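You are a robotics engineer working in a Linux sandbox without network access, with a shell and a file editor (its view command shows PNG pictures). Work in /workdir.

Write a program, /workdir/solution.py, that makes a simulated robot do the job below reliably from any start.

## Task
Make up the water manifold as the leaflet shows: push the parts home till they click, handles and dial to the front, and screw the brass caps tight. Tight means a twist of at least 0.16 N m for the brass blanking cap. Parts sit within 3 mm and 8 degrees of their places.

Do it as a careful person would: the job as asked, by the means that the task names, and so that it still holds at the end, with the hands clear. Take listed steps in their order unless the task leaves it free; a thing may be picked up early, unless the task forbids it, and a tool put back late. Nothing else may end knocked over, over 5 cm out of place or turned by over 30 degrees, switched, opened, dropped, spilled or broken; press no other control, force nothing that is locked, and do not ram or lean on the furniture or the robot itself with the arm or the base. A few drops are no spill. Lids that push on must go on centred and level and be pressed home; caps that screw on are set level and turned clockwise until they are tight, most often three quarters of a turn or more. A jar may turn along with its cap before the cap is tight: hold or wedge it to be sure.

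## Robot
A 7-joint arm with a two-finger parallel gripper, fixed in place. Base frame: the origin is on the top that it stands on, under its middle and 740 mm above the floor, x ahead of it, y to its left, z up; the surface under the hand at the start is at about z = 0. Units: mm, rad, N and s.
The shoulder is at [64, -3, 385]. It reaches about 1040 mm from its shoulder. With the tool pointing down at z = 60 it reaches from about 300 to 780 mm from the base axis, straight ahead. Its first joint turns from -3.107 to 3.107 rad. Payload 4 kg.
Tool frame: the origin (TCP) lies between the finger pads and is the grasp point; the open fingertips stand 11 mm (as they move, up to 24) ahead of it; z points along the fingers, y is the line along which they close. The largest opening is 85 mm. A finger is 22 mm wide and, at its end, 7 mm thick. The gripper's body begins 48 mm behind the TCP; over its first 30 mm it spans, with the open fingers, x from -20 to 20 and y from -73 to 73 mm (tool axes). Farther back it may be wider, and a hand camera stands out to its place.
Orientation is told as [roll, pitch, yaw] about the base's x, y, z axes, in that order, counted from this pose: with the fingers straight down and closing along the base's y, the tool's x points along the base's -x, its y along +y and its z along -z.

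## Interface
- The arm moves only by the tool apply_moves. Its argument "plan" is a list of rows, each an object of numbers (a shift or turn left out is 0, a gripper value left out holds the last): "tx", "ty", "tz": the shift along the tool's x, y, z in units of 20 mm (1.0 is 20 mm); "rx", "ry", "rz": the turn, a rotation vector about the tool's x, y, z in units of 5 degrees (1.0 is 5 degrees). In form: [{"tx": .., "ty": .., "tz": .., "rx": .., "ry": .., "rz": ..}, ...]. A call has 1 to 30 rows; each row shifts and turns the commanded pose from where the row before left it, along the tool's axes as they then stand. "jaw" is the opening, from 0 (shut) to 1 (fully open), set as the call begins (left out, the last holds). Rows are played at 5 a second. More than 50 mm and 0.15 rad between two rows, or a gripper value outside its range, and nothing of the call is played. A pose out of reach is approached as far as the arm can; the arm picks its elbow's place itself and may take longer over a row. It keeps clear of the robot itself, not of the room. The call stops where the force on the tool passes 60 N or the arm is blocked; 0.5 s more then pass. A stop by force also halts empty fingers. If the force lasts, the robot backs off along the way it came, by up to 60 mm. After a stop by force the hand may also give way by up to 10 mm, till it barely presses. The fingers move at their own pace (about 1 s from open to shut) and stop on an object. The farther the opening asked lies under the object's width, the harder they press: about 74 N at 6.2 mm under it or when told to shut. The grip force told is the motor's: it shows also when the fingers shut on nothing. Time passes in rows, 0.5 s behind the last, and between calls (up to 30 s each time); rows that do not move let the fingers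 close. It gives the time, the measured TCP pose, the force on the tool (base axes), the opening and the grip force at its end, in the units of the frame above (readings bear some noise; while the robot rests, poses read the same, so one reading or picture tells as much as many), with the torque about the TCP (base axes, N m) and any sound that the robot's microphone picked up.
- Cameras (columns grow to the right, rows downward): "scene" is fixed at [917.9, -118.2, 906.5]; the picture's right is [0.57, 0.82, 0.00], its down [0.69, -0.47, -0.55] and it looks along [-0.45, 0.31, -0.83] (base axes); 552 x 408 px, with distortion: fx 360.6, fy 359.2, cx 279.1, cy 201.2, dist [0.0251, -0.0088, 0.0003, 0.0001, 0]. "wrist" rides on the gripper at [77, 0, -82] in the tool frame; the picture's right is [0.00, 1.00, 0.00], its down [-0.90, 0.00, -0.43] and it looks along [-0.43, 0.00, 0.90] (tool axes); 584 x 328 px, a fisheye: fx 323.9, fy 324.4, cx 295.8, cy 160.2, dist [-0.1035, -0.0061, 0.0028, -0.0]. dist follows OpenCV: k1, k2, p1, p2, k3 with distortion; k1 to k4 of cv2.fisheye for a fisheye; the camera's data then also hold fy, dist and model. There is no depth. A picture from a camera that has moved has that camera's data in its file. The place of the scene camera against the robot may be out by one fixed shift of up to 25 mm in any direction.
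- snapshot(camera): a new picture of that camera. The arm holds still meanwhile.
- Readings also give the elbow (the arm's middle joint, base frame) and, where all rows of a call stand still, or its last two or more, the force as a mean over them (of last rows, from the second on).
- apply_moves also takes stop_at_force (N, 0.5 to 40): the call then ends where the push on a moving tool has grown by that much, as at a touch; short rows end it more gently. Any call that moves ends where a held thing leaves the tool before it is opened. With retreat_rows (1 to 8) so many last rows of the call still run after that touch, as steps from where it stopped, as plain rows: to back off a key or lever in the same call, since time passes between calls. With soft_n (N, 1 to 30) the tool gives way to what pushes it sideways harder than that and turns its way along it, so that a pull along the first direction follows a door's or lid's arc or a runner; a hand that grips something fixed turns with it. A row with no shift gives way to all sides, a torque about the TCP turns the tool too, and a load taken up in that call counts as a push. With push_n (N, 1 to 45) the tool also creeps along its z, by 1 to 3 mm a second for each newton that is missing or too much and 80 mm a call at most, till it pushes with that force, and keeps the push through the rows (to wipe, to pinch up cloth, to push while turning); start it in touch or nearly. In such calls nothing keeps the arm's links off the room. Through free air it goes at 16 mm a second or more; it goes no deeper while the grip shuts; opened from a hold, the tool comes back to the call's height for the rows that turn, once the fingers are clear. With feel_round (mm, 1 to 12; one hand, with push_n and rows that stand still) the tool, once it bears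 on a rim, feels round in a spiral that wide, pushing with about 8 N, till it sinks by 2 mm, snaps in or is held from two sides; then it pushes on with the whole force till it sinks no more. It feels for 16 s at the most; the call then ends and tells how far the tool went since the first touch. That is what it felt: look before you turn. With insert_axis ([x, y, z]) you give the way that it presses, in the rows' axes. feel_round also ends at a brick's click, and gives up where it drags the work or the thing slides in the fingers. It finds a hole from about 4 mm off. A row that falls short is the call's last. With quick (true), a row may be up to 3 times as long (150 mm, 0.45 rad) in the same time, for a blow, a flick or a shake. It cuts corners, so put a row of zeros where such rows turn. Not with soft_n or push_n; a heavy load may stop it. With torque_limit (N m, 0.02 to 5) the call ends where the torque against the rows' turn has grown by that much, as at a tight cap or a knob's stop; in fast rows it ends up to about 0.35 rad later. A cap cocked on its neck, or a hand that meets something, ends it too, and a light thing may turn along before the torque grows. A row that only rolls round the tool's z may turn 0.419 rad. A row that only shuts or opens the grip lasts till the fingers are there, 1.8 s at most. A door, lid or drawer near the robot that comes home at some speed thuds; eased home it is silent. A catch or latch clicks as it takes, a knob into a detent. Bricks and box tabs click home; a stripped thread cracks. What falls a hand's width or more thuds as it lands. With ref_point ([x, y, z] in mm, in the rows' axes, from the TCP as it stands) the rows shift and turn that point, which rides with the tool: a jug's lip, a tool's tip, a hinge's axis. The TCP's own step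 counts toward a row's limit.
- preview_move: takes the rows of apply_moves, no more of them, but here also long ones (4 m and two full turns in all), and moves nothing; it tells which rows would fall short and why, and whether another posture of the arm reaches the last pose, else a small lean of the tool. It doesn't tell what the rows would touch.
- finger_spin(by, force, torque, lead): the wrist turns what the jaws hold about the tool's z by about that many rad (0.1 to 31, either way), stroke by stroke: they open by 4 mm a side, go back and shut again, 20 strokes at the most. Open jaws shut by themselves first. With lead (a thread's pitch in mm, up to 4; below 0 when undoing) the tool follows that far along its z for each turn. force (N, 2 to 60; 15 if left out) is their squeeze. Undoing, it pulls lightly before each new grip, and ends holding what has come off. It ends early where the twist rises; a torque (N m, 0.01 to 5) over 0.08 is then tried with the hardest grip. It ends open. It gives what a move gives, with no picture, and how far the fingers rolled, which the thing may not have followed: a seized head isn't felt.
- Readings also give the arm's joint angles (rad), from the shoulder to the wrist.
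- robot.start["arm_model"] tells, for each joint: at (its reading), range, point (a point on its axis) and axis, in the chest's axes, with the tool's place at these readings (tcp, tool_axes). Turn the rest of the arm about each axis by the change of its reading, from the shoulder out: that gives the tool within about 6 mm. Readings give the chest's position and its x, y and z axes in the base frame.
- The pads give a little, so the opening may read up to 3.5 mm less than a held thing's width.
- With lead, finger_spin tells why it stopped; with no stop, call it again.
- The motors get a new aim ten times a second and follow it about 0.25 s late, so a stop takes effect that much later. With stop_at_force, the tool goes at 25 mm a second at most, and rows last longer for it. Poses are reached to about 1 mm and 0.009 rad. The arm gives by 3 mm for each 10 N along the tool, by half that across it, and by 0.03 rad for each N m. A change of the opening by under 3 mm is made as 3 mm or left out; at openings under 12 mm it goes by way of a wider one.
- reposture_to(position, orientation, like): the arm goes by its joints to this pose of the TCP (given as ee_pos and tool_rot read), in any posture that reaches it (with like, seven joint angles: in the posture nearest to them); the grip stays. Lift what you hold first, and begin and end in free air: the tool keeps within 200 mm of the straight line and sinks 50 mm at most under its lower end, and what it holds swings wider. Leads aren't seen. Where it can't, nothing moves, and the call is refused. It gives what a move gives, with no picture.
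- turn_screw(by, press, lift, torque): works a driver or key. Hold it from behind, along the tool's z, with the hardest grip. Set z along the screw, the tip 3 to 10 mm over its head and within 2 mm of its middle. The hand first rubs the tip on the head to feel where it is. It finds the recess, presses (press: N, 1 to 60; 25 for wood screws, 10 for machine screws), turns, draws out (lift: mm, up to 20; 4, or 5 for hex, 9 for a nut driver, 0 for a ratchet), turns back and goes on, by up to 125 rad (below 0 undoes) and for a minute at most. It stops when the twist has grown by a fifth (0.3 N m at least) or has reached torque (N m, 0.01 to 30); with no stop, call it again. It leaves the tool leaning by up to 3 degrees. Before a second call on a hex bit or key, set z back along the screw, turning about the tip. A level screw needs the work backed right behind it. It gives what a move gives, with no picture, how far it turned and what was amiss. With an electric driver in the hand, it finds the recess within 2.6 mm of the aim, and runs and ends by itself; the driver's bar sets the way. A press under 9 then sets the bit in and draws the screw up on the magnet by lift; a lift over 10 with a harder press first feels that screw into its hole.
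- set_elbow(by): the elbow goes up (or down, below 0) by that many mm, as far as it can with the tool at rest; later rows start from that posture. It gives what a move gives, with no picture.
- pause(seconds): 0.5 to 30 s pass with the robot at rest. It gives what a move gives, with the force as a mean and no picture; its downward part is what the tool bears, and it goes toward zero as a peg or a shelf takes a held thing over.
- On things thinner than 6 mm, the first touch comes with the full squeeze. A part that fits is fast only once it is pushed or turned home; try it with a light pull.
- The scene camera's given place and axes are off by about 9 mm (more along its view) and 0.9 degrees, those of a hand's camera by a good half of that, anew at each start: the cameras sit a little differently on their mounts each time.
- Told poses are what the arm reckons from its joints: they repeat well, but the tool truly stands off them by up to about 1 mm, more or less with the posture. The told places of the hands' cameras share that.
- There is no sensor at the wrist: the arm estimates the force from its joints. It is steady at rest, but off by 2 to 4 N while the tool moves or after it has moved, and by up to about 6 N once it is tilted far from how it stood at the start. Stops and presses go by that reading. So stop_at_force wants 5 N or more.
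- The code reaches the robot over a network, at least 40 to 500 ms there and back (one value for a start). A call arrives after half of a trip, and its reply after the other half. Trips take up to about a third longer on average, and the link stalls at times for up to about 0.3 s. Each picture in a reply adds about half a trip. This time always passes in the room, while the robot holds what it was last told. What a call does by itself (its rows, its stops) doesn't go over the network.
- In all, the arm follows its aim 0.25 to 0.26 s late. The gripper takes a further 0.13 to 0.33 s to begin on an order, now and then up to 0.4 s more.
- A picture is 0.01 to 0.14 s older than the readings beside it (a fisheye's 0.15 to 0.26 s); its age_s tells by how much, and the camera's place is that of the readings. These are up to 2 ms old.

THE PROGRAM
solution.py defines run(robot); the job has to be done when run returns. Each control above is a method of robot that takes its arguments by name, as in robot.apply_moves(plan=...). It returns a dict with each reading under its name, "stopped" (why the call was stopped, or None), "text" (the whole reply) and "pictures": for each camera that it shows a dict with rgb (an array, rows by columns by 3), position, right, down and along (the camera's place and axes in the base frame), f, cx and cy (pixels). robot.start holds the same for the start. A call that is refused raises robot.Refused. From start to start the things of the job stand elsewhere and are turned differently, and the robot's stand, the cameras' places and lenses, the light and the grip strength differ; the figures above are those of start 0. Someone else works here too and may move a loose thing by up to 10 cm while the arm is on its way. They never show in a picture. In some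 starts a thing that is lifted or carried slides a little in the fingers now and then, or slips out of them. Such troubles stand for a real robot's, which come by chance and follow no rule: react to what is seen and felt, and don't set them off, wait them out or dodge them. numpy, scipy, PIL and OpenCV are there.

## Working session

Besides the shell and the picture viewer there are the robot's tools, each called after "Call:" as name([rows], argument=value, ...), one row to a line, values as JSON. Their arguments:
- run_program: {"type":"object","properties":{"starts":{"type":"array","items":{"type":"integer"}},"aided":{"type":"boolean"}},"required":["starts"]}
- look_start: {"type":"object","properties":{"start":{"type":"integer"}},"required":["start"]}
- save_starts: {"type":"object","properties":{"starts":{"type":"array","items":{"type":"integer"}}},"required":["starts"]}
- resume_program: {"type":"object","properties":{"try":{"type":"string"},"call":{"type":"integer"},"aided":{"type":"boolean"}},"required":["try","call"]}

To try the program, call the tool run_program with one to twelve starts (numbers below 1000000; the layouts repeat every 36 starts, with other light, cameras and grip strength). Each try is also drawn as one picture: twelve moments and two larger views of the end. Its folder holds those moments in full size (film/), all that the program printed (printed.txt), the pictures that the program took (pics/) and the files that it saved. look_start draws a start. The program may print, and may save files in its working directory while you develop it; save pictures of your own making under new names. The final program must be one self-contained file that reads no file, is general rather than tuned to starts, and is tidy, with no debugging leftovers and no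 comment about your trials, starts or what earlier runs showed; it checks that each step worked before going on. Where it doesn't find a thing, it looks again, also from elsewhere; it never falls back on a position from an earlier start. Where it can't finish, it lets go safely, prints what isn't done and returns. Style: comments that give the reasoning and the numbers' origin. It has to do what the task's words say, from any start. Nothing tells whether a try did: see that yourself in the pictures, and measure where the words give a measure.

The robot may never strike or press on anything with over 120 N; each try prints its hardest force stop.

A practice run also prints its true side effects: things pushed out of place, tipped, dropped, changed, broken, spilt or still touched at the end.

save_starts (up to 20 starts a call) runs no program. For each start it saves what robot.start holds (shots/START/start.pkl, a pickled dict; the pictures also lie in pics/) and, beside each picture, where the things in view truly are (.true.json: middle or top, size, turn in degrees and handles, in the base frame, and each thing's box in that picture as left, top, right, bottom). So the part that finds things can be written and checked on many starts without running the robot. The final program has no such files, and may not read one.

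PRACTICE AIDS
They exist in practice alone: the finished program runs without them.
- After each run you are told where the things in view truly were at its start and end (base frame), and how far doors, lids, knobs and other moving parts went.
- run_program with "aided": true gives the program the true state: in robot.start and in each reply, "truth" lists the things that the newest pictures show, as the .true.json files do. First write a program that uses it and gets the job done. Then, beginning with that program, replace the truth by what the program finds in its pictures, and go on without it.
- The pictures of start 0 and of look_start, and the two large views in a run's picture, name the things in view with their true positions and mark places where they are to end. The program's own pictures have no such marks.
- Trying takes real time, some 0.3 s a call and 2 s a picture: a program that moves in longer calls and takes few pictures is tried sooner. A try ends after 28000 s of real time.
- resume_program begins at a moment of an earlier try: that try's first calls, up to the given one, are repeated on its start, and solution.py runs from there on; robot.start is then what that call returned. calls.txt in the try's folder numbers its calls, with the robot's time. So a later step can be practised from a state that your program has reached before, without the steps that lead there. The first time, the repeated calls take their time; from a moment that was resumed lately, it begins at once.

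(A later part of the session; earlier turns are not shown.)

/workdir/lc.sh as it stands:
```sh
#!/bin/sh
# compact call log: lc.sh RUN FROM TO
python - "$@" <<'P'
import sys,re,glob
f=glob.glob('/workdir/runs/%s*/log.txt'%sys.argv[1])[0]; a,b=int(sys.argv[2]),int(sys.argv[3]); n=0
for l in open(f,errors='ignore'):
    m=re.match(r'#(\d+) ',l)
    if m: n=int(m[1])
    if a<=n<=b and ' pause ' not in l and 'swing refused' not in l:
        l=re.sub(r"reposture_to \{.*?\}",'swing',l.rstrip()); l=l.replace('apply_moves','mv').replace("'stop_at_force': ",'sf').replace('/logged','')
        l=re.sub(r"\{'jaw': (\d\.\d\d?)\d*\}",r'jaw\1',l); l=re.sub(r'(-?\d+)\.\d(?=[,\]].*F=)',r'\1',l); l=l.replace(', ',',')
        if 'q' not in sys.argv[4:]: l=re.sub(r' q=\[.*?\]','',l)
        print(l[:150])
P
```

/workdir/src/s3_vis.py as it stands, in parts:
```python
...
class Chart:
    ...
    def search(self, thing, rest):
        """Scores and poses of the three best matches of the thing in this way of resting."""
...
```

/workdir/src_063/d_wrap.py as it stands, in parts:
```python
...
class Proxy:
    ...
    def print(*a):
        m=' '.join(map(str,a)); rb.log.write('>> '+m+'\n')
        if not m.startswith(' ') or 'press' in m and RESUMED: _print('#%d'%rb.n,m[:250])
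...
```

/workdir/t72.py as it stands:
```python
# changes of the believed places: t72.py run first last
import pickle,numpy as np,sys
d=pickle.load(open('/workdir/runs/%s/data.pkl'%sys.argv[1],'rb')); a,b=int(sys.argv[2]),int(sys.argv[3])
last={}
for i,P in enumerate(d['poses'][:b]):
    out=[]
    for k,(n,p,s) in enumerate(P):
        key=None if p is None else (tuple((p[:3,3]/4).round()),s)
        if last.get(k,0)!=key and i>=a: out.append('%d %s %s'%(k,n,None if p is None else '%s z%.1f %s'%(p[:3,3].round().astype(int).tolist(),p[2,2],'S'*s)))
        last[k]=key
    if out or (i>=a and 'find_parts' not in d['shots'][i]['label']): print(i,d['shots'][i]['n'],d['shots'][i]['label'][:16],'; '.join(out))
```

```bash
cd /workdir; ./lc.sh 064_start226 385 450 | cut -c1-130
```

```text
#385 979.6 mv5 {sf9} p=[372,71,181] F=[2.1,2.0,-1.4] w=44.1
#386 980.5 mv2 {sf9} p=[372,70,172] F=[3.4,1.8,-0.6] w=44.1
#387 982.4 mv1 jaw0.23 p=[372,70,172] F=[3.3,1.9,-0.4] w=25.0
#388 985.3 mv12  p=[371,70,172] F=[1.0,0.1,-1.0] w=25.0
#389 986.5 mv1 jaw0.51 p=[371,71,172] F=[1.1,-0.3,-1.1] w=43.7
#390 987.4 mv2  p=[371,70,205] F=[2.1,0.3,-1.3] w=43.7
#391 989.2 mv1 jaw1.0 p=[371,71,205] F=[2.5,0.2,-1.2] w=85.0
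#392 995.4 swing p=[363,43,236] F=[1.6,0.2,-0.2] w=85.0
#394 snapshot 61 looks_at_seat
#395 1001.1 mv1 jaw0.0 p=[363,43,237] F=[2.1,0.9,-0.6] w=0.0
#396 1008.0 swing p=[372,70,212] F=[0.7,2.7,-0.6] w=0.0
#397 1009.8 mv6 {sf7} p=[372,70,186] F=[1.9,0.0,-1.6] w=0.0
#398 1011.5 mv8 {sf7} p=[372,70,182] F=[3.0,0.9,-1.6] w=0.0  stopped in row 6: the force on the tool changed by as much as was ask
#399 1012.4 mv2  p=[372,71,182] F=[1.8,0.5,5.6] w=0.0
#400 1013.4 mv2  p=[372,71,182] F=[0.9,-0.2,10.9] w=0.0
#401 1014.3 mv2  p=[372,71,181] F=[-0.4,-0.5,18.3] w=0.0
#402 1015.3 mv2  p=[372,70,181] F=[-0.7,-1.9,21.8] w=0.0 snap
#403 1016.8 mv5  p=[371,70,214] F=[2.1,0.0,-2.0] w=0.0
#404 1019.0 mv1 jaw1.0 p=[371,70,214] F=[2.1,0.1,-2.1] w=85.0
#405 1020.2 swing p=[364,69,242] F=[3.4,0.0,-2.2] w=85.0
#407 snapshot 62 looks_at_seat
#408 1027.1 swing p=[437,-88,187] F=[2.5,0.5,0.0] w=85.0
#409 1031.0 swing p=[369,-71,127] F=[2.1,0.2,-1.4] w=85.0
#411 snapshot 63 look_aslant
#412 1039.2 mv1 jaw0.71 p=[369,-71,127] F=[2.2,0.2,-1.3] w=61.2
#413 1043.4 swing p=[390,-207,80] F=[1.4,-0.3,-1.0] w=61.2
#414 1047.6 swing p=[393,-82,97] F=[2.8,-0.5,-4.1] w=61.2
#415 1050.3 swing p=[431,-99,113] F=[-0.5,1.1,-3.9] w=61.2
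#416 1051.1 mv1  p=[431,-100,94] F=[1.0,0.3,-2.3] w=61.2
#418 snapshot 64 pick
#419 1056.8 mv16 {sf9} p=[404,-57,34] F=[0.3,1.0,-2.7] w=61.2
#420 1058.1 mv4 {sf9} p=[399,-51,26] F=[2.5,-0.5,-2.8] w=61.2
#421 1059.7 mv1 jaw0.0 p=[399,-51,26] F=[2.7,0.5,-3.3] w=32.0
#422 1061.1 mv1 jaw0.71 p=[399,-51,25] F=[3.0,0.4,-3.3] w=61.2
#423 1062.4 mv3  p=[431,-99,95] F=[-1.3,1.4,-4.0] w=61.2
>> trouble: the jaws closed to 32 mm,which is not the green valve
#424 1063.5 mv3  p=[430,-100,144] F=[0.3,1.2,-2.3] w=61.2
#425 1065.6 mv1 jaw1.0 p=[431,-100,144] F=[0.2,1.2,-2.3] w=85.0
#426 1068.0 swing p=[399,-83,123] F=[2.7,1.0,-1.8] w=85.0
#427 1069.6 swing p=[384,-75,120] F=[2.4,1.2,-1.8] w=85.0
#428 1073.9 swing p=[380,-188,96] F=[2.0,-0.2,-1.0] w=85.0
#429 1076.7 swing p=[404,-156,111] F=[2.7,-0.4,-1.1] w=85.0
#430 1079.5 swing p=[370,-67,128] F=[2.2,0.2,0.0] w=85.0
#432 snapshot 65 look_aslant
#433 1088.1 mv1 jaw0.71 p=[370,-67,128] F=[2.6,-0.1,-0.8] w=61.2
#434 1092.3 swing p=[361,-220,90] F=[1.6,0.4,0.4] w=61.2
#435 1096.5 swing p=[394,-76,108] F=[0.7,-0.9,-1.4] w=61.2
#436 1101.6 swing p=[427,-85,122] F=[1.7,1.6,-2.5] w=61.2
#437 1102.3 mv1  p=[427,-86,105] F=[0.1,0.8,-1.5] w=61.2
#439 snapshot 66 pick
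#440 1108.0 mv16 {sf9} p=[407,-52,37] F=[0.9,-0.2,-2.8] w=61.2
#441 1109.3 mv4 {sf9} p=[404,-47,26] F=[0.7,-0.2,-3.3] w=61.2
#442 1110.9 mv1 jaw0.0 p=[404,-47,26] F=[0.0,0.6,-2.6] w=32.4
#443 1112.5 mv1 jaw0.71 p=[404,-47,26] F=[0.2,0.7,-2.5] w=60.8
#444 1113.8 mv3  p=[427,-86,104] F=[1.0,3.9,-2.9] w=60.8
>> trouble: the jaws closed to 32 mm,which is not the green valve
#445 1114.9 mv3  p=[427,-85,154] F=[0.9,0.7,-3.3] w=60.8
#446 1116.5 mv1 jaw1.0 p=[427,-85,154] F=[0.5,0.8,-3.4] w=85.0
#447 1119.2 swing p=[382,-124,129] F=[2.2,0.0,-2.1] w=85.0
#448 1122.0 swing p=[397,-19,131] F=[2.0,-0.2,-0.4] w=85.0
#450 snapshot 67 look_aslant
```

```bash
cd /workdir; ./lc.sh 064_start232 745 830 | cut -c1-140
```

```text
#745 1718.3 mv1 jaw0.34 p=[506,-205,202] F=[1.4,0.1,0.8] w=30.7
#746 1723.7 swing p=[506,-205,202] F=[0.8,-0.2,0.7] w=30.7
#747 1724.9 mv1 jaw0.49 p=[506,-205,202] F=[0.8,-0.2,0.9] w=42.4
#748 1730.2 swing p=[506,-205,202] F=[1.2,-1.6,0.2] w=42.4
#749 1731.6 mv1 jaw0.34 p=[506,-205,202] F=[1.1,-1.6,0.2] w=30.7
#750 1736.9 swing p=[506,-205,202] F=[1.6,0.1,0.6] w=30.7
#751 1738.1 mv1 jaw0.49 p=[506,-205,202] F=[1.7,0.2,0.6] w=42.4
#752 1743.5 swing p=[505,-205,203] F=[2.2,0.5,1.9] w=42.4
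#753 1744.9 mv1 jaw0.34 p=[505,-205,203] F=[2.0,0.5,1.3] w=30.7
#754 1750.2 swing p=[506,-205,202] F=[1.8,-0.6,1.2] w=30.7
#755 1751.4 mv1 jaw0.49 p=[506,-205,202] F=[2.3,-1.8,0.9] w=42.4
#756 1756.7 swing p=[506,-205,203] F=[0.0,-0.6,1.0] w=42.4
#757 1757.9 mv1 jaw0.34 p=[506,-205,202] F=[-0.3,-0.5,0.9] w=30.7
#758 1763.2 swing p=[506,-205,202] F=[0.5,-0.1,2.5] w=30.7
#759 1764.5 mv1 jaw0.49 p=[506,-205,202] F=[0.7,0.0,2.4] w=42.4
#760 1769.8 swing p=[506,-205,203] F=[1.5,0.6,-0.6] w=42.4
#761 1771.2 mv1 jaw0.34 p=[506,-205,203] F=[1.5,0.6,-0.2] w=30.7
#762 1776.5 swing p=[506,-205,202] F=[2.0,-0.4,1.0] w=30.7
#763 1777.7 mv1 jaw0.49 p=[506,-205,202] F=[1.9,-0.3,0.8] w=42.4
#764 1783.0 swing p=[506,-205,203] F=[2.3,-0.5,-0.5] w=42.4
#765 1784.7 mv1 jaw0.34 p=[506,-205,203] F=[2.0,-0.4,-0.3] w=30.7
#766 1789.9 swing p=[506,-205,202] F=[1.0,-2.1,0.5] w=30.7
#767 1791.3 mv1 jaw0.49 p=[506,-205,202] F=[1.0,-2.1,0.4] w=42.4
#768 1796.7 swing p=[506,-205,202] F=[2.8,-0.3,0.1] w=42.4
#769 1798.3 mv1 jaw0.34 p=[506,-204,202] F=[2.8,0.0,0.2] w=30.7
#770 1803.7 swing p=[506,-204,202] F=[1.0,-1.1,0.6] w=30.7
#771 1804.9 mv1 jaw0.49 p=[506,-204,202] F=[1.1,-1.0,0.5] w=42.4
#772 1810.2 swing p=[506,-204,202] F=[2.6,-0.8,0.6] w=42.4
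#773 1811.4 mv1 jaw0.34 p=[506,-204,202] F=[2.7,-0.9,0.6] w=30.7
#774 1816.8 swing p=[506,-204,202] F=[1.5,0.7,0.2] w=30.7
#775 1818.0 mv1 jaw0.49 p=[506,-205,202] F=[1.4,0.6,0.0] w=42.4
#776 1823.3 swing p=[506,-205,202] F=[0.5,0.4,0.8] w=42.4
#777 1824.6 mv1 jaw0.34 p=[506,-205,202] F=[0.5,0.3,0.9] w=30.7
#778 1827.6 swing p=[506,-205,202] F=[1.2,0.0,-0.2] w=30.7
#779 1828.8 mv1 jaw0.49 p=[506,-205,202] F=[1.1,-0.1,-0.3] w=42.4
#780 1831.8 swing p=[506,-205,203] F=[1.5,0.1,0.0] w=42.4
#781 1833.2 mv1 jaw0.34 p=[506,-205,203] F=[1.5,-0.2,0.3] w=32.0
#782 1837.1 finger_spin {'by': 1,'torque': 0,'lead': 2} p=[506,-205,202] F=[3.1,-0.9,0.7] w=32.0 pop it has come off its thread and is still
#783 1838.5 mv1 jaw0.49 p=[506,-205,202] F=[3.0,-1.2,0.6] w=41.6 snap
#784 1839.5 mv2  p=[506,-204,240] F=[1.6,-0.8,0.5] w=41.6
#785 1841.1 mv1 jaw1.0 p=[506,-205,240] F=[1.7,-0.5,0.5] w=85.3
#786 1843.5 swing p=[516,-165,302] F=[2.1,-0.3,1.1] w=85.3
#788 snapshot 65 looks_at_seat
#789 1848.5 swing p=[445,-121,256] F=[2.7,0.6,0.4] w=85.3
#790 1851.8 swing p=[436,-227,285] F=[2.6,-0.5,-0.2] w=85.3
#792 snapshot 66 looks_at_seat
>> trouble: the green valve has come loose
#793 1858.6 swing p=[433,-127,237] F=[2.8,0.7,0.1] w=85.3
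#794 1862.0 swing p=[511,-169,265] F=[0.8,-0.9,1.5] w=85.3
#796 snapshot 67 looks_at_seat
#797 1867.1 swing p=[432,-115,219] F=[3.0,-1.5,0.0] w=85.3
#798 1870.8 swing p=[432,-231,247] F=[3.3,0.1,0.1] w=85.3
#800 snapshot 68 looks_at_seat
#801 1877.8 mv1 jaw0.49 p=[433,-231,247] F=[3.3,0.1,0.2] w=42.4
#802 1880.9 swing p=[476,-155,236] F=[3.0,-1.6,-1.1] w=42.4
#803 1883.9 swing p=[506,-205,240] F=[2.3,-0.3,0.6] w=42.4
#804 1885.7 mv6 {sf9} p=[506,-205,212] F=[2.3,-0.6,0.8] w=42.4
#805 1886.7 mv2 {sf9} p=[506,-205,203] F=[2.5,-1.3,0.4] w=42.4
#806 1892.0 swing p=[506,-206,202] F=[1.6,-2.0,0.2] w=42.4
#807 1893.6 mv1 jaw0.0 p=[506,-205,202] F=[2.2,-1.0,0.1] w=31.2
#808 1897.2 mv15 {'push_n': 12} p=[507,-204,203] F=[0.1,2.0,13.9] w=31.2
#809 1898.9 mv1 jaw0.49 p=[507,-204,203] F=[1.7,-2.4,1.6] w=42.1
#810 1899.7 mv1  p=[506,-206,196] F=[2.4,-1.4,1.9] w=42.1
>> trouble: the tool fell short of its pose
#811 1900.9 mv3  p=[505,-206,246] F=[2.7,-1.3,0.3] w=42.1
#812 1902.7 mv1 jaw1.0 p=[505,-206,246] F=[3.0,-1.8,-0.2] w=85.3
#813 1904.5 swing p=[522,-189,269] F=[2.2,-1.1,0.4] w=85.3
#815 snapshot 69 looks_at_seat
#816 1908.6 swing p=[464,-207,218] F=[2.1,-0.6,0.0] w=85.3
#817 1911.6 swing p=[428,-251,237] F=[3.4,0.3,0.5] w=85.3
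#819 snapshot 70 looks_at_seat
#820 1918.5 mv1 jaw0.49 p=[428,-251,237] F=[3.4,0.4,0.2] w=42.1
#821 1925.2 swing p=[506,-205,239] F=[1.7,-1.0,0.6] w=42.1
#822 1927.0 mv6 {sf9} p=[506,-206,213] F=[2.9,-2.1,0.4] w=42.1
#823 1928.2 mv3 {sf9} p=[506,-205,202] F=[2.2,-1.4,1.7] w=42.1
#824 1933.6 swing p=[506,-205,203] F=[1.5,-0.6,-0.4] w=42.1
#825 1935.0 mv1 jaw0.0 p=[506,-205,203] F=[0.5,-0.6,0.6] w=31.2
#826 1938.6 mv15 {'push_n': 12} p=[507,-205,203] F=[-0.3,2.8,13.1] w=31.2
#827 1940.2 mv1 jaw0.49 p=[507,-205,203] F=[2.6,0.6,-0.2] w=42.1
#828 1941.1 mv1  p=[505,-205,196] F=[3.8,0.0,1.2] w=42.1
>> trouble: the tool fell short of its pose
#829 1942.3 mv3  p=[505,-206,246] F=[2.0,-1.1,1.8] w=42.1
#830 1944.1 mv1 jaw1.0 p=[506,-206,246] F=[1.9,-0.9,1.6] w=85.3
```

```bash
cd /workdir; grep -a "^#782 " runs/064_start232/log.txt | cut -c1-400; cat > t82.py <<'E'
import glob,re,collections
import numpy as np
for f in sorted(glob.glob('runs/06[34]*/log.txt')):
    L=[l for l in open(f,errors='ignore') if l.startswith('#')]; out=[]
    for i,l in enumerate(L):
        if 'finger_spin' in l:
            w=lambda l: re.search(r'w=([\d.]+)',l)[1]; F=lambda l: np.array(eval(re.search(r'F=(\[.*?\])',l)[1])); t=lambda l: float(l.split()[1])
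            out.append('%s>%s dF%.1f %.0fs %s'%(w(L[i-1]),w(l),np.linalg.norm((F(l)-F(L[i-2]))[:2]),t(l)-t(L[i-1]),'T' if 'asked for' in l else 'POP' if 'pop' in l else '-'))
    print(f[9:17],' | '.join(out))
E
python t82.py
```

```text
#782 1837.1 finger_spin {'by': 1, 'torque': 0.3, 'lead': 2} p=[506.4, -205.0, 202.9] F=[3.1, -0.9, 0.7] w=32.0 q=[-0.3, 0.7, 0.2, 1.6, -0.2, 0.9, 0.5] pop it has come off its thread and is still held
start212 
start213 
start214 32.0>46.8 dF2.4 15s T | 32.0>47.6 dF3.0 15s T | 32.0>47.6 dF2.1 14s T
start215 32.0>47.6 dF3.7 14s T | 32.0>47.6 dF0.7 14s T | 31.2>46.4 dF1.2 15s T
start216 32.0>47.6 dF1.8 15s T | 32.0>47.6 dF1.3 16s T | 32.0>47.6 dF0.6 14s T
start217 31.9>47.3 dF2.0 15s T | 31.9>47.5 dF0.8 15s T | 31.9>47.5 dF1.9 15s T
start218 31.7>46.8 dF0.9 15s T | 31.7>47.2 dF2.4 15s T | 31.7>46.8 dF1.3 15s T
start219 31.2>46.8 dF1.6 15s T | 31.7>46.8 dF0.8 16s T | 30.7>46.1 dF0.4 15s T
start220 31.7>46.8 dF2.4 15s T | 32.0>47.6 dF0.8 14s T | 31.2>46.3 dF0.7 15s T
start221 32.1>47.6 dF2.0 15s T | 31.2>46.3 dF2.1 15s T | 31.6>46.8 dF0.7 15s T
start222 31.2>46.8 dF0.5 15s T | 31.5>46.8 dF1.3 16s T | 32.0>47.2 dF0.6 15s T
start223 30.8>46.7 dF1.4 15s T | 31.2>46.7 dF0.1 15s T | 31.9>47.5 dF2.2 15s T
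start224 31.1>46.8 dF0.3 15s T | 31.1>46.8 dF0.6 15s T | 31.6>46.5 dF1.8 15s T
start225 31.9>47.5 dF0.4 14s T | 30.7>46.8 dF2.1 14s T | 31.7>47.3 dF0.4 15s T
start226 
start227 31.9>47.7 dF1.7 14s T | 31.9>47.7 dF0.7 14s T | 31.9>47.7 dF1.1 14s T
start228 31.6>46.8 dF1.4 16s T | 31.6>46.4 dF1.9 15s T | 32.0>47.2 dF1.4 15s T
start229 32.0>47.2 dF0.9 16s T | 31.1>46.8 dF0.3 15s T | 31.1>46.8 dF0.9 14s T
start230 31.2>46.8 dF1.2 15s T | 32.1>47.6 dF1.3 15s T | 32.1>47.6 dF0.2 14s T
start231 31.7>46.8 dF4.1 15s T | 30.8>46.8 dF0.6 14s T | 31.7>46.8 dF1.4 15s T
start232 32.0>47.6 dF0.3 14s T | 32.0>47.6 dF1.9 14s T | 32.0>32.0 dF1.9 4s POP | 31.2>47.3 dF2.3 7s - | 30.7>46.0 dF0.9 6s - | 31.2>46.8 dF2.0 6s - | 31.7>47.3 dF1.2 6s - | 31.7>46.8 dF1.8 15s T
start233 32.1>46.8 dF2.5 14s T | 32.1>47.7 dF0.9 14s T | 31.2>46.8 dF0.9 15s T
```

```bash
cd /workdir; export OMP_NUM_THREADS=1 OPENBLAS_NUM_THREADS=1; python t72.py 064_start226 8 90 | grep -a "green" | cut -c1-260 | sed 's/.*\(^[0-9]* [0-9]* [a-z_]*\).*\(10 green[^;]*\).*/\1 \2/'; cat t61.py; python t61.py 064_start226 405 -35 15 63 8
```

```text
8 28 search_bench 10 green valve [379, -1, 14] z0.0 
19 120 search_bench 10 green valve None
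24 137 look_aslant 10 green valve [369, -18, 14] z0.0 
66 439 pick 10 green valve [375, -11, 14] z0.0 
68 454 pick 10 green valve [381, -9, 14] z0.0 
70 473 pick 10 green valve [386, -5, 14] z0.0 
72 494 pick 10 green valve [391, -1, 14] z0.0 
74 509 pick 10 green valve [397, 2, 14] z0.0 
76 529 pick 10 green valve [402, 6, 14] z0.0 
78 543 pick 10 green valve [409, 8, 14] z0.0 
# crops round a true point in the nearest shots after a given shot: t61.py run x y z first [n]
from dev import *
run=sys.argv[1]; c=np.array(list(map(float,sys.argv[2:5]))); first=int(sys.argv[5]); n=int(sys.argv[6]) if len(sys.argv)>6 else 6
d,cam,views,world=replay(run)
cand=[(np.linalg.norm(v.eye-c),i) for i,v in enumerate(views) if i>=first and v.shows(c[None],[],rim=15)[0]]
cand.sort(); ims=[]; used=[]
for dist,i in cand:
    if any(np.linalg.norm(views[i].eye-views[j].eye)<40 for j in used): continue
    used.append(i); raw,im=overlay(views[i],world(i),c,r=60,k=3); cv2.putText(raw,'%d %s %.0f'%(i,views[i].label[-18:],dist),(4,16),0,0.5,(255,255,0),1); ims.append(raw)
    if len(ims)==n: break
sheet(ims,3,'v/a.png'); print(used,len(views))
[68, 64, 72, 67] 79
```

View /workdir/v/a.png

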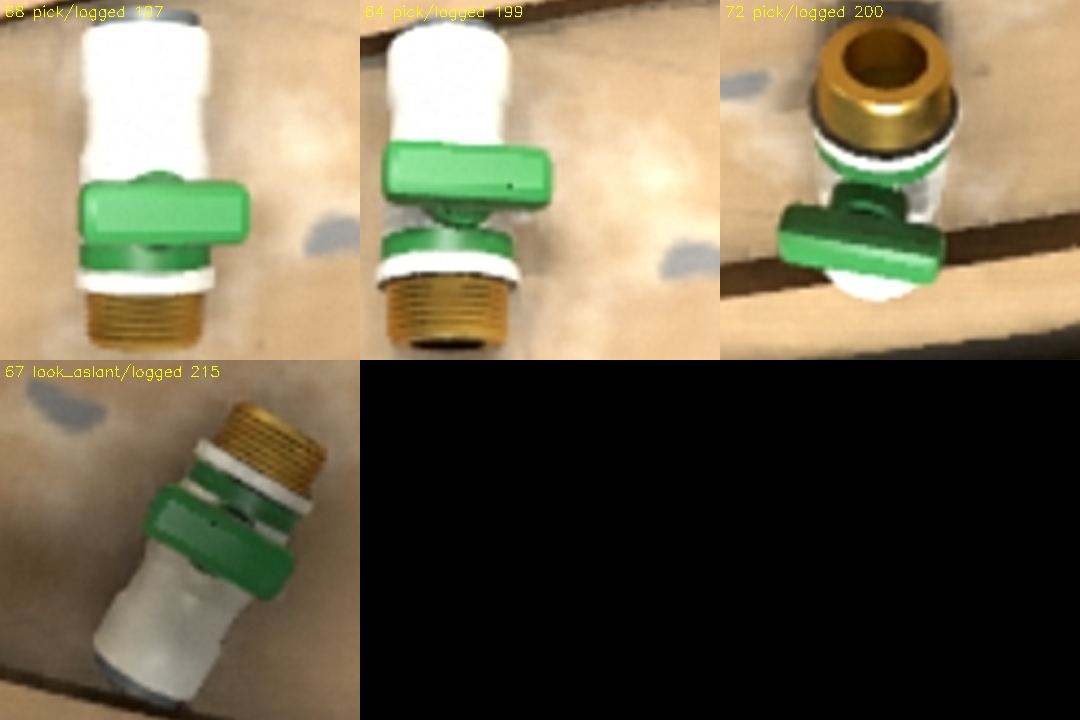

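```bash
cd /workdir && wc -l src/*.py && cat src/s1_model.py
```

```text
    25 src/d_drop.py
    52 src/d_gather.py
    12 src/d_hand.py
    31 src/d_proxy.py
    32 src/d_truth.py
    42 src/d_wrap.py
   385 src/s1_model.py
   373 src/s2_arm.py
   424 src/s3_vis.py
   331 src/s3b_scene.py
   306 src/s4_plan.py
   405 src/s5_job.py
  2418 total
"""Makes up the water manifold: pipes, valves, coupler, caps and gauge, in the leaflet's order.

Everything is found in the wrist camera's pictures, by matching small solid models of the
things.  The same models keep the hand clear of the things and say where a part may be held.
Lengths are in mm, forces in N, angles in rad; a pose is a 4 x 4 matrix in the base frame.
"""
import contextlib
import functools
import itertools

import cv2
import numpy as np
from scipy.optimize import least_squares
from scipy.spatial.transform import Rotation

X, Y, Z = np.eye(3)
DEG = np.pi / 180


class Trouble(Exception):
    """A step did not go as planned.  It may be tried again after a new look."""


class NoWay(Trouble):
    """The arm has no free way to a pose, or it has turned out to be beyond its reach."""


class Lost(Trouble):
    """A part has not turned up in a search of the whole bench."""


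class Refusal(Trouble):
    """The robot has refused a call; nothing has moved."""


# ---------------------------------------------------------------------------- poses

def unit(v):
    return v / np.linalg.norm(v, axis=-1, keepdims=True)


def wrap(angle):
    return (angle + np.pi) % (2 * np.pi) - np.pi


def shift(v):
    pose = np.eye(4)
    pose[:3, 3] = v
    return pose


def turn(rotation_vector):
    pose = np.eye(4)
    pose[:3, :3] = cv2.Rodrigues(np.array(rotation_vector, float))[0]
    return pose


def frame(origin, z, x):
    """The pose with this z axis whose x axis lies as near to x as it can."""
    z = unit(np.array(z, float))
    x = unit(x - z * (z @ x))
    pose = shift(origin)
    pose[:3, :3] = np.c_[x, np.cross(z, x), z]
    return pose


def on_bench(x, y, yaw):
    return shift([x, y, 0]) @ turn(Z * yaw)


def yaw_of(pose):
    return np.arctan2(pose[1, 0], pose[0, 0])


def heading(yaw):
    return np.array([np.cos(yaw), np.sin(yaw), 0])


def is_upright(pose):
    return abs(pose[2, 2]) > 0.9


def carry(pose, points):
    """Points (n x 3) given in the frame of a pose, or of a stack of poses, in the frame outside."""
    return points @ np.swapaxes(pose[..., :3, :3], -1, -2) + pose[..., None, :3, 3]


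def difference(a, b):
    """Shift and rotation vector from pose a to pose b, in the axes of a."""
    step = np.linalg.inv(a) @ b
    return step[:3, 3], Rotation.from_matrix(step[:3, :3]).as_rotvec()


def straight(a, b, step, angle=0.13):
    """Poses on the straight way from a to b (a left out), at most step and angle apart."""
    move, spin = difference(a, b)
    n = int(max(1, np.ceil(np.linalg.norm(move) / step), np.ceil(np.linalg.norm(spin) / angle)))
    return [a @ shift(move * i / n) @ turn(spin * i / n) for i in range(1, n + 1)]


def spaced(low, high, step):
    return np.linspace(low, high, int(np.ceil((high - low) / step)) + 1)


def lattice(*axes):
    return np.stack(np.meshgrid(*axes, indexing="ij"), -1).reshape(-1, len(axes))


# ---------------------------------------------------------------------------- solids

class Solid:
    """A box, or a cylinder about its z axis, with its half sizes and its colour class.

    Of a "plain" solid only the outline is matched in pictures, and of one without a colour nothing.
    """

    def __init__(self, pose, half, colour=None, is_round=False):
        self.pose, self.half = pose, np.array(half, float)
        self.colour, self.is_round = colour, is_round

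    def distance(self, points):
        """Signed distance of points from the surface, negative inside."""
        p = np.abs((points - self.pose[:3, 3]) @ self.pose[:3, :3])
        if self.is_round:
            over = [np.hypot(p[..., 0], p[..., 1]) - self.half[0], p[..., 2] - self.half[2]]
        else:
            over = [p[..., i] - self.half[i] for i in range(3)]
        return np.sqrt(sum(np.maximum(o, 0) ** 2 for o in over)) + np.minimum(np.maximum.reduce(over), 0)

    def entry(self, eye, rays, grow=0):
        """How far along each ray from the eye the solid begins; inf where the ray misses it."""
        eye, rays = (eye - self.pose[:3, 3]) @ self.pose[:3, :3], rays @ self.pose[:3, :3] + 1e-9
        half = self.half + grow
        one, other = (-half - eye) / rays, (half - eye) / rays
        near, far = np.minimum(one, other).max(-1), np.maximum(one, other).min(-1)
        if self.is_round:
            flat = rays[:, 0] ** 2 + rays[:, 1] ** 2
            middle = -(rays[:, :2] @ eye[:2]) / flat
            chord = np.sqrt(np.maximum(middle ** 2 + (half[0] ** 2 - eye[:2] @ eye[:2]) / flat, 0))
            near, far = np.maximum(near, middle - chord), np.minimum(far, middle + chord)
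        return np.where((near < far) & (near > 0), near, np.inf)

    def skin(self, step):
        """Points on the surface, about step apart."""
        x, y, z = (spaced(-h, h, step) for h in self.half)
        if self.is_round:
            around = spaced(0, 2 * np.pi, min(step / self.half[0], 0.8))[1:]
            r, a, h = lattice(spaced(0, self.half[0], step), around, z).T
            points = np.c_[r * np.cos(a), r * np.sin(a), h]
        else:
            points = lattice(x, y, z)
        points = carry(self.pose, np.unique(points.round(3), axis=0))
        return points[self.distance(points) > -0.01]

    def outline(self, eye, step):
        """Points on the edges that may show from the eye, and the edges' directions there."""
        lines = []
        if self.is_round:
            r, h = self.half[0], self.half[2]
            around = spaced(0, 2 * np.pi, min(step / r, 0.4))[1:]
            ring = np.c_[np.cos(around), np.sin(around), 0 * around]
            lines += [(r * ring + Z * end, np.cross(Z, ring)) for end in (-h, h)]
            eye = (eye - self.pose[:3, 3]) @ self.pose[:3, :3]
            if np.hypot(*eye[:2]) > r:
                for side in (-1, 1):
                    a = np.arctan2(eye[1], eye[0]) + side * np.arccos(r / np.hypot(*eye[:2]))
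                    lines.append((lattice([r * np.cos(a)], [r * np.sin(a)], spaced(-h, h, step)), Z))
        else:
            for along in range(3):
                axes = [spaced(-h, h, step) if i == along else (-h, h) for i, h in enumerate(self.half)]
                lines.append((lattice(*axes), np.eye(3)[along]))
        points = np.concatenate([p for p, _ in lines])
        tangents = np.concatenate([np.broadcast_to(t, p.shape) for p, t in lines])
        return carry(self.pose, points), tangents @ self.pose[:3, :3].T


def box(low, high, colour=None):
    low, high = np.array(low, float), np.array(high, float)
    return Solid(shift((low + high) / 2), (high - low) / 2, colour)


def rod(start, end, radius, colour=None, axis=Z, at=(0, 0, 0)):
    """A cylinder that runs from start to end along a main axis through the point at."""
    pose = frame(np.array(at) + axis * (start + end) / 2, axis, np.roll(axis, 1))
    return Solid(pose, (radius, radius, (end - start) / 2), colour, True)


class Thing:
    """Solids that move together.  The pose is None while it is not known.

    A thing of the kind "room" is only space that the hand keeps out of; it hides nothing.
    """

    def __init__(self, name, solids, pose=None, kind="fixture"):
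        self.name, self.solids, self.pose, self.kind = name, solids, pose, kind
        corners = np.concatenate([carry(s.pose, lattice(*zip(-s.half, s.half))) for s in solids])
        self.bounds = box(corners.min(0), corners.max(0))

    def distance(self, points):
        """Signed distance of points that are given in the thing's own frame."""
        return np.minimum.reduce([s.distance(points) for s in self.solids])

    def gap(self, points, limit):
        """Distance of base frame points from the thing, told up to limit."""
        local = (points - self.pose[:3, 3]) @ self.pose[:3, :3]
        near = (np.abs(local - self.bounds.pose[:3, 3]) < self.bounds.half + limit).all(-1)
        gaps = np.full(near.shape, float(limit))
        if near.any():
            gaps[near] = np.minimum(self.distance(local[near]), limit)
        return gaps

    def entry(self, eye, rays, grow=0):
        """How far along each ray from the eye, both in the base frame, the thing begins."""
        eye, rays = (eye - self.pose[:3, 3]) @ self.pose[:3, :3], rays @ self.pose[:3, :3]
        depth = np.full(len(rays), np.inf)
        inside = self.bounds.distance(eye) < 2 * grow + 1
        near = np.isfinite(self.bounds.entry(eye, rays, grow)) | inside
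        if near.any():
            depth[near] = np.minimum.reduce([s.entry(eye, rays[near], grow) for s in self.solids])
        return depth

    @property
    def middle(self):
        return (self.pose @ self.bounds.pose)[:3, 3]


def gaps(things, points, limit):
    return np.minimum.reduce([np.full(points.shape[:-1], float(limit))] + [t.gap(points, limit) for t in things])


def in_sight(points, eye, things, slack=1):
    """Which of the points no thing hides from the eye."""
    rays, free = unit(points - eye), np.ones(len(points), bool)
    for thing in things:
        if thing.kind != "room":
            free &= thing.entry(eye, rays) > np.linalg.norm(points - eye, axis=1) - slack
    return free


# ---------------------------------------------------------------------------- the kit
# All sizes are the things' own, measured in close pictures.  A part's frame has its origin in
# the middle of the end that goes on first, z along its axis and x towards its handle or dial.

def standing(height=0):
    return shift(Z * height)


def upside_down(length):
    return shift(Z * length) @ turn(X * np.pi)


def lying(length, height, roll=0, slant=0):
    """The part's axis runs along x, with its middle at this height; at roll 0 its front looks along y."""
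    level = frame(-X * length / 2, X, np.array([0, np.cos(roll * DEG), np.sin(roll * DEG)]))
    return shift(Z * height) @ turn(-Y * slant * DEG) @ level


class Part(Thing):
    """A loose part.  rests names the ways in which it can rest on the bench.

    pinches tell where it can be held across while it lies, the best place first, as (place along
    the axis, width there, how far the middle of that width lies to the front).  top_hold is (width,
    how far the fingertips reach down from the upper end).
    """

    def __init__(self, kind, name, solids, length, rests, pinches, top_hold):
        super().__init__(name, solids, kind=kind)
        self.length, self.rests = length, rests
        self.pinches, self.top_hold = pinches, top_hold
        self.has_front = kind in ("valve", "gauge")
        self.reversible = kind in ("pipe", "coupler")
        # It is only set down in ways in which it cannot topple.
        rolls = {"valve": (0,), "gauge": (0, 180)}.get(kind, range(0, 360, 15))
        self.handy = [rest @ turn(Z * roll * DEG) for rest in rests.values() if not is_upright(rest) for roll in rolls]
        self.handy += [standing()] * (kind == "cap")
        self.skin = np.concatenate([s.skin(7) for s in solids])
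        self.place = None           # where it belongs: its port's x and the height of its foot
        self.seat = None            # its pose there, with its front to the front
        self.base = None            # for a cap, the valve that it goes on
        self.seated = False         # it has been put there, if only loosely
        self.turned = 0             # for a cap, how far it has been screwed on


def pipe(name, length):
    # Its ends show a dark bore in a glinting rim.
    solids = [rod(0, 0.1, 7.5, "plain"), rod(0.1, length - 0.1, 7.5, "copper"), rod(length - 0.1, length, 7.5, "plain")]
    pinches = [(length - 20, 15, 0), (length / 2, 15, 0), (length - 2, 15, 0)]
    rests = {"lying": lying(length, 7.5), "standing": standing()}
    return Part("pipe", name, solids, length, rests, pinches, (15, 24))


def valve(colour):
    # Its flat brass end mirrors the lamps, so that may show in any colour.
    solids = [rod(0.8, 3.3, 10.5, "dark"), rod(3.3, 19, 13.5, "white"), rod(19, 48, 12.7, "white"),
              rod(48, 53.5, 13, colour), rod(53.5, 57.5, 14, "white"), rod(57.5, 67.9, 12.2, "brass"),
              rod(67.9, 68, 12.2, "plain"), rod(12, 18.5, 7.3, colour, X, (0, 0, 40.5)),
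              box((18.5, -15.3, 35), (26, 15.3, 46), colour)]
    # It rolls until one end of its lever meets the bench.  On the lever's flat it may tip either way.
    rests = {"lying": lying(68, 13.8, 3), "rolled over": lying(68, 13.8, 177),
             "standing": standing(), "upside down": upside_down(68), "on its lever": lying(68, 26, -90),
             "tipped to its foot": lying(68, 23.8, -90, 21.5), "tipped to its thread": lying(68, 28.4, -90, -32)}
    pinches = [(40.5, 41, 6.5), (18, 27, 0), (5, 27, 0), (62, 28, 0)]
    return Part("valve", colour + " valve", solids, 68, rests, pinches, (24, 9.5))


def coupler():
    solids = [rod(0, 3, 10.8, "dark"), rod(3, 53, 13, "white"), rod(53, 56, 10.8, "dark")]
    rests = {"lying": lying(56, 13.5), "standing": standing()}
    return Part("coupler", "coupler", solids, 56, rests, [(28, 26, 0), (42, 27, 0), (53, 27, 0)], (27, 20))


def cap():
    rests = {"standing": standing(), "upside down": upside_down(18), "lying": lying(18, 16)}
    # Its ribbed side is chamfered down to a flat top.
    solids = [rod(0, 16, 15.5, "polished"), rod(16, 18, 13.7, "polished")]
    return Part("cap", "cap", solids, 18, rests, [(11, 32, 0), (2, 32, 0), (16, 32, 0)], (32, 12.5))


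def gauge():
    solids = [rod(0, 36, 7.5, "brass"), rod(36, 47, 9, "brass"), rod(-12, 11.5, 25, "dark", X, (0, 0, 71)),
              rod(11.5, 12, 22, "dial", X, (0, 0, 71))]
    # On its rim it slants by 14.4 degrees, down to where the end of its stem meets the bench.
    rests = {"lying": lying(96, 12, -90), "dial up": lying(96, 12, 90), "standing": standing(),
             "on its rim": lying(96, 19.2, 0, 14.4)}
    return Part("gauge", "gauge", solids, 96, rests, [(71, 50, 0), (23, 15, 0), (12, 15, 0), (3, 15, 0)], (24, 36))


# The manifold's frame has its origin on the bench under the middle of the board; x runs from
# the blue inlet to the far end, and y away from the labels, so that -y is the front.
BOARD = (170, 55, 12)       # half its length, half its width, its thickness
PORTS = (-99, -33, 33, 99)
PORT_FLOOR, PORT_MOUTH = 49, 72
SOCKET_DEPTH = 26           # of the valves and the coupler
CAP_SET, CAP_TRAVEL = 5, 7  # a cap set on a valve overlaps its thread by 5, and screws down 7 more
PITCH = 2


def port(x):
    return [rod(31, PORT_MOUTH - 2.5, 13.5, "white", at=(x, 0, 0)),
            rod(PORT_MOUTH - 2.5, PORT_MOUTH, 11, "dark", at=(x, 0, 0)),
            rod(PORT_MOUTH - 0.1, PORT_MOUTH, 8, "dark", at=(x, 0, 0))]


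def manifold():
    runs = [(-195, -180, 12, "blue"), (-180, -155, 11, "copper"), (-152, -125, 18, "white"),
            (-125, 120, 15, "white"), (120, 150, 18, "white"), (150, 168, 12, "white"),
            (-73, -59, 17.5, "dark"), (59, 73, 17.5, "dark")]
    solids = [rod(*run, X, (0, 0, 31)) for run in runs] + [s for x in PORTS for s in port(x)]
    return Thing("manifold", solids + [box((-BOARD[0], -BOARD[1], 0), BOARD, "plain")])


# The pipes' rack is screwed down beside the board; a pipe's foot stands 6 above the bench in it.
RACK_HOLES = [(-291.5 + 48 * i, 85, 6) for i in range(-2, 3)]
BENCH = ((-590, -310, 0), (560, 400, 0))        # the bench's top without a rim of 25


def rack():
    return Thing("rack", [box((-411.5, 62, 0), (-171.5, 108, 28), "plain")])


def leaflet():
    """An A3 card that leans back by 30 degrees on two gussets; the origin lies under its middle."""
    foot, ridge = np.array([0, -96, 0]), np.array([0, 57, 265])
    card = Solid(frame((foot + ridge) / 2, ridge - foot, X), (210, 1, 153), "white")
    steps = [box((-208, -94 + 0.577 * (z + 30), z), (208, 96 - 0.147 * z, z + 30)) for z in range(0, 240, 30)]
    return Thing("leaflet", [card] + steps)


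def stand():
    """The robot's own pedestal, plate, first link and pole.  It will not come within 6 mm of the plate."""
    solids = [rod(0, 72, 102, at=(10, 0, 0)), box((-111, -133, 66), (124, 226, 104)),
              rod(98, 440, 55, at=(60, 0, 0)), rod(98, 112, 47, at=(-58, 175, 0)),
              rod(98, 1400, 32, at=(-58, 175, 0))]
    return Thing("stand", solids, np.eye(4))


def walls():
    """The wall behind the bench and the shutters at its far end, in the manifold's frame."""
    solids = [box((-1500, 445, -100), (1500, 900, 1800)), box((595, -1500, -100), (1100, 900, 1800))]
    return Thing("walls", solids, kind="room")


def floor_space(height):
    """All room up to a height, for the time in which a thing that may be so high has not been found."""
    return Thing("floor space", [box((-1500, -1500, -100), (1500, 1500, height))], np.eye(4), "room")
```

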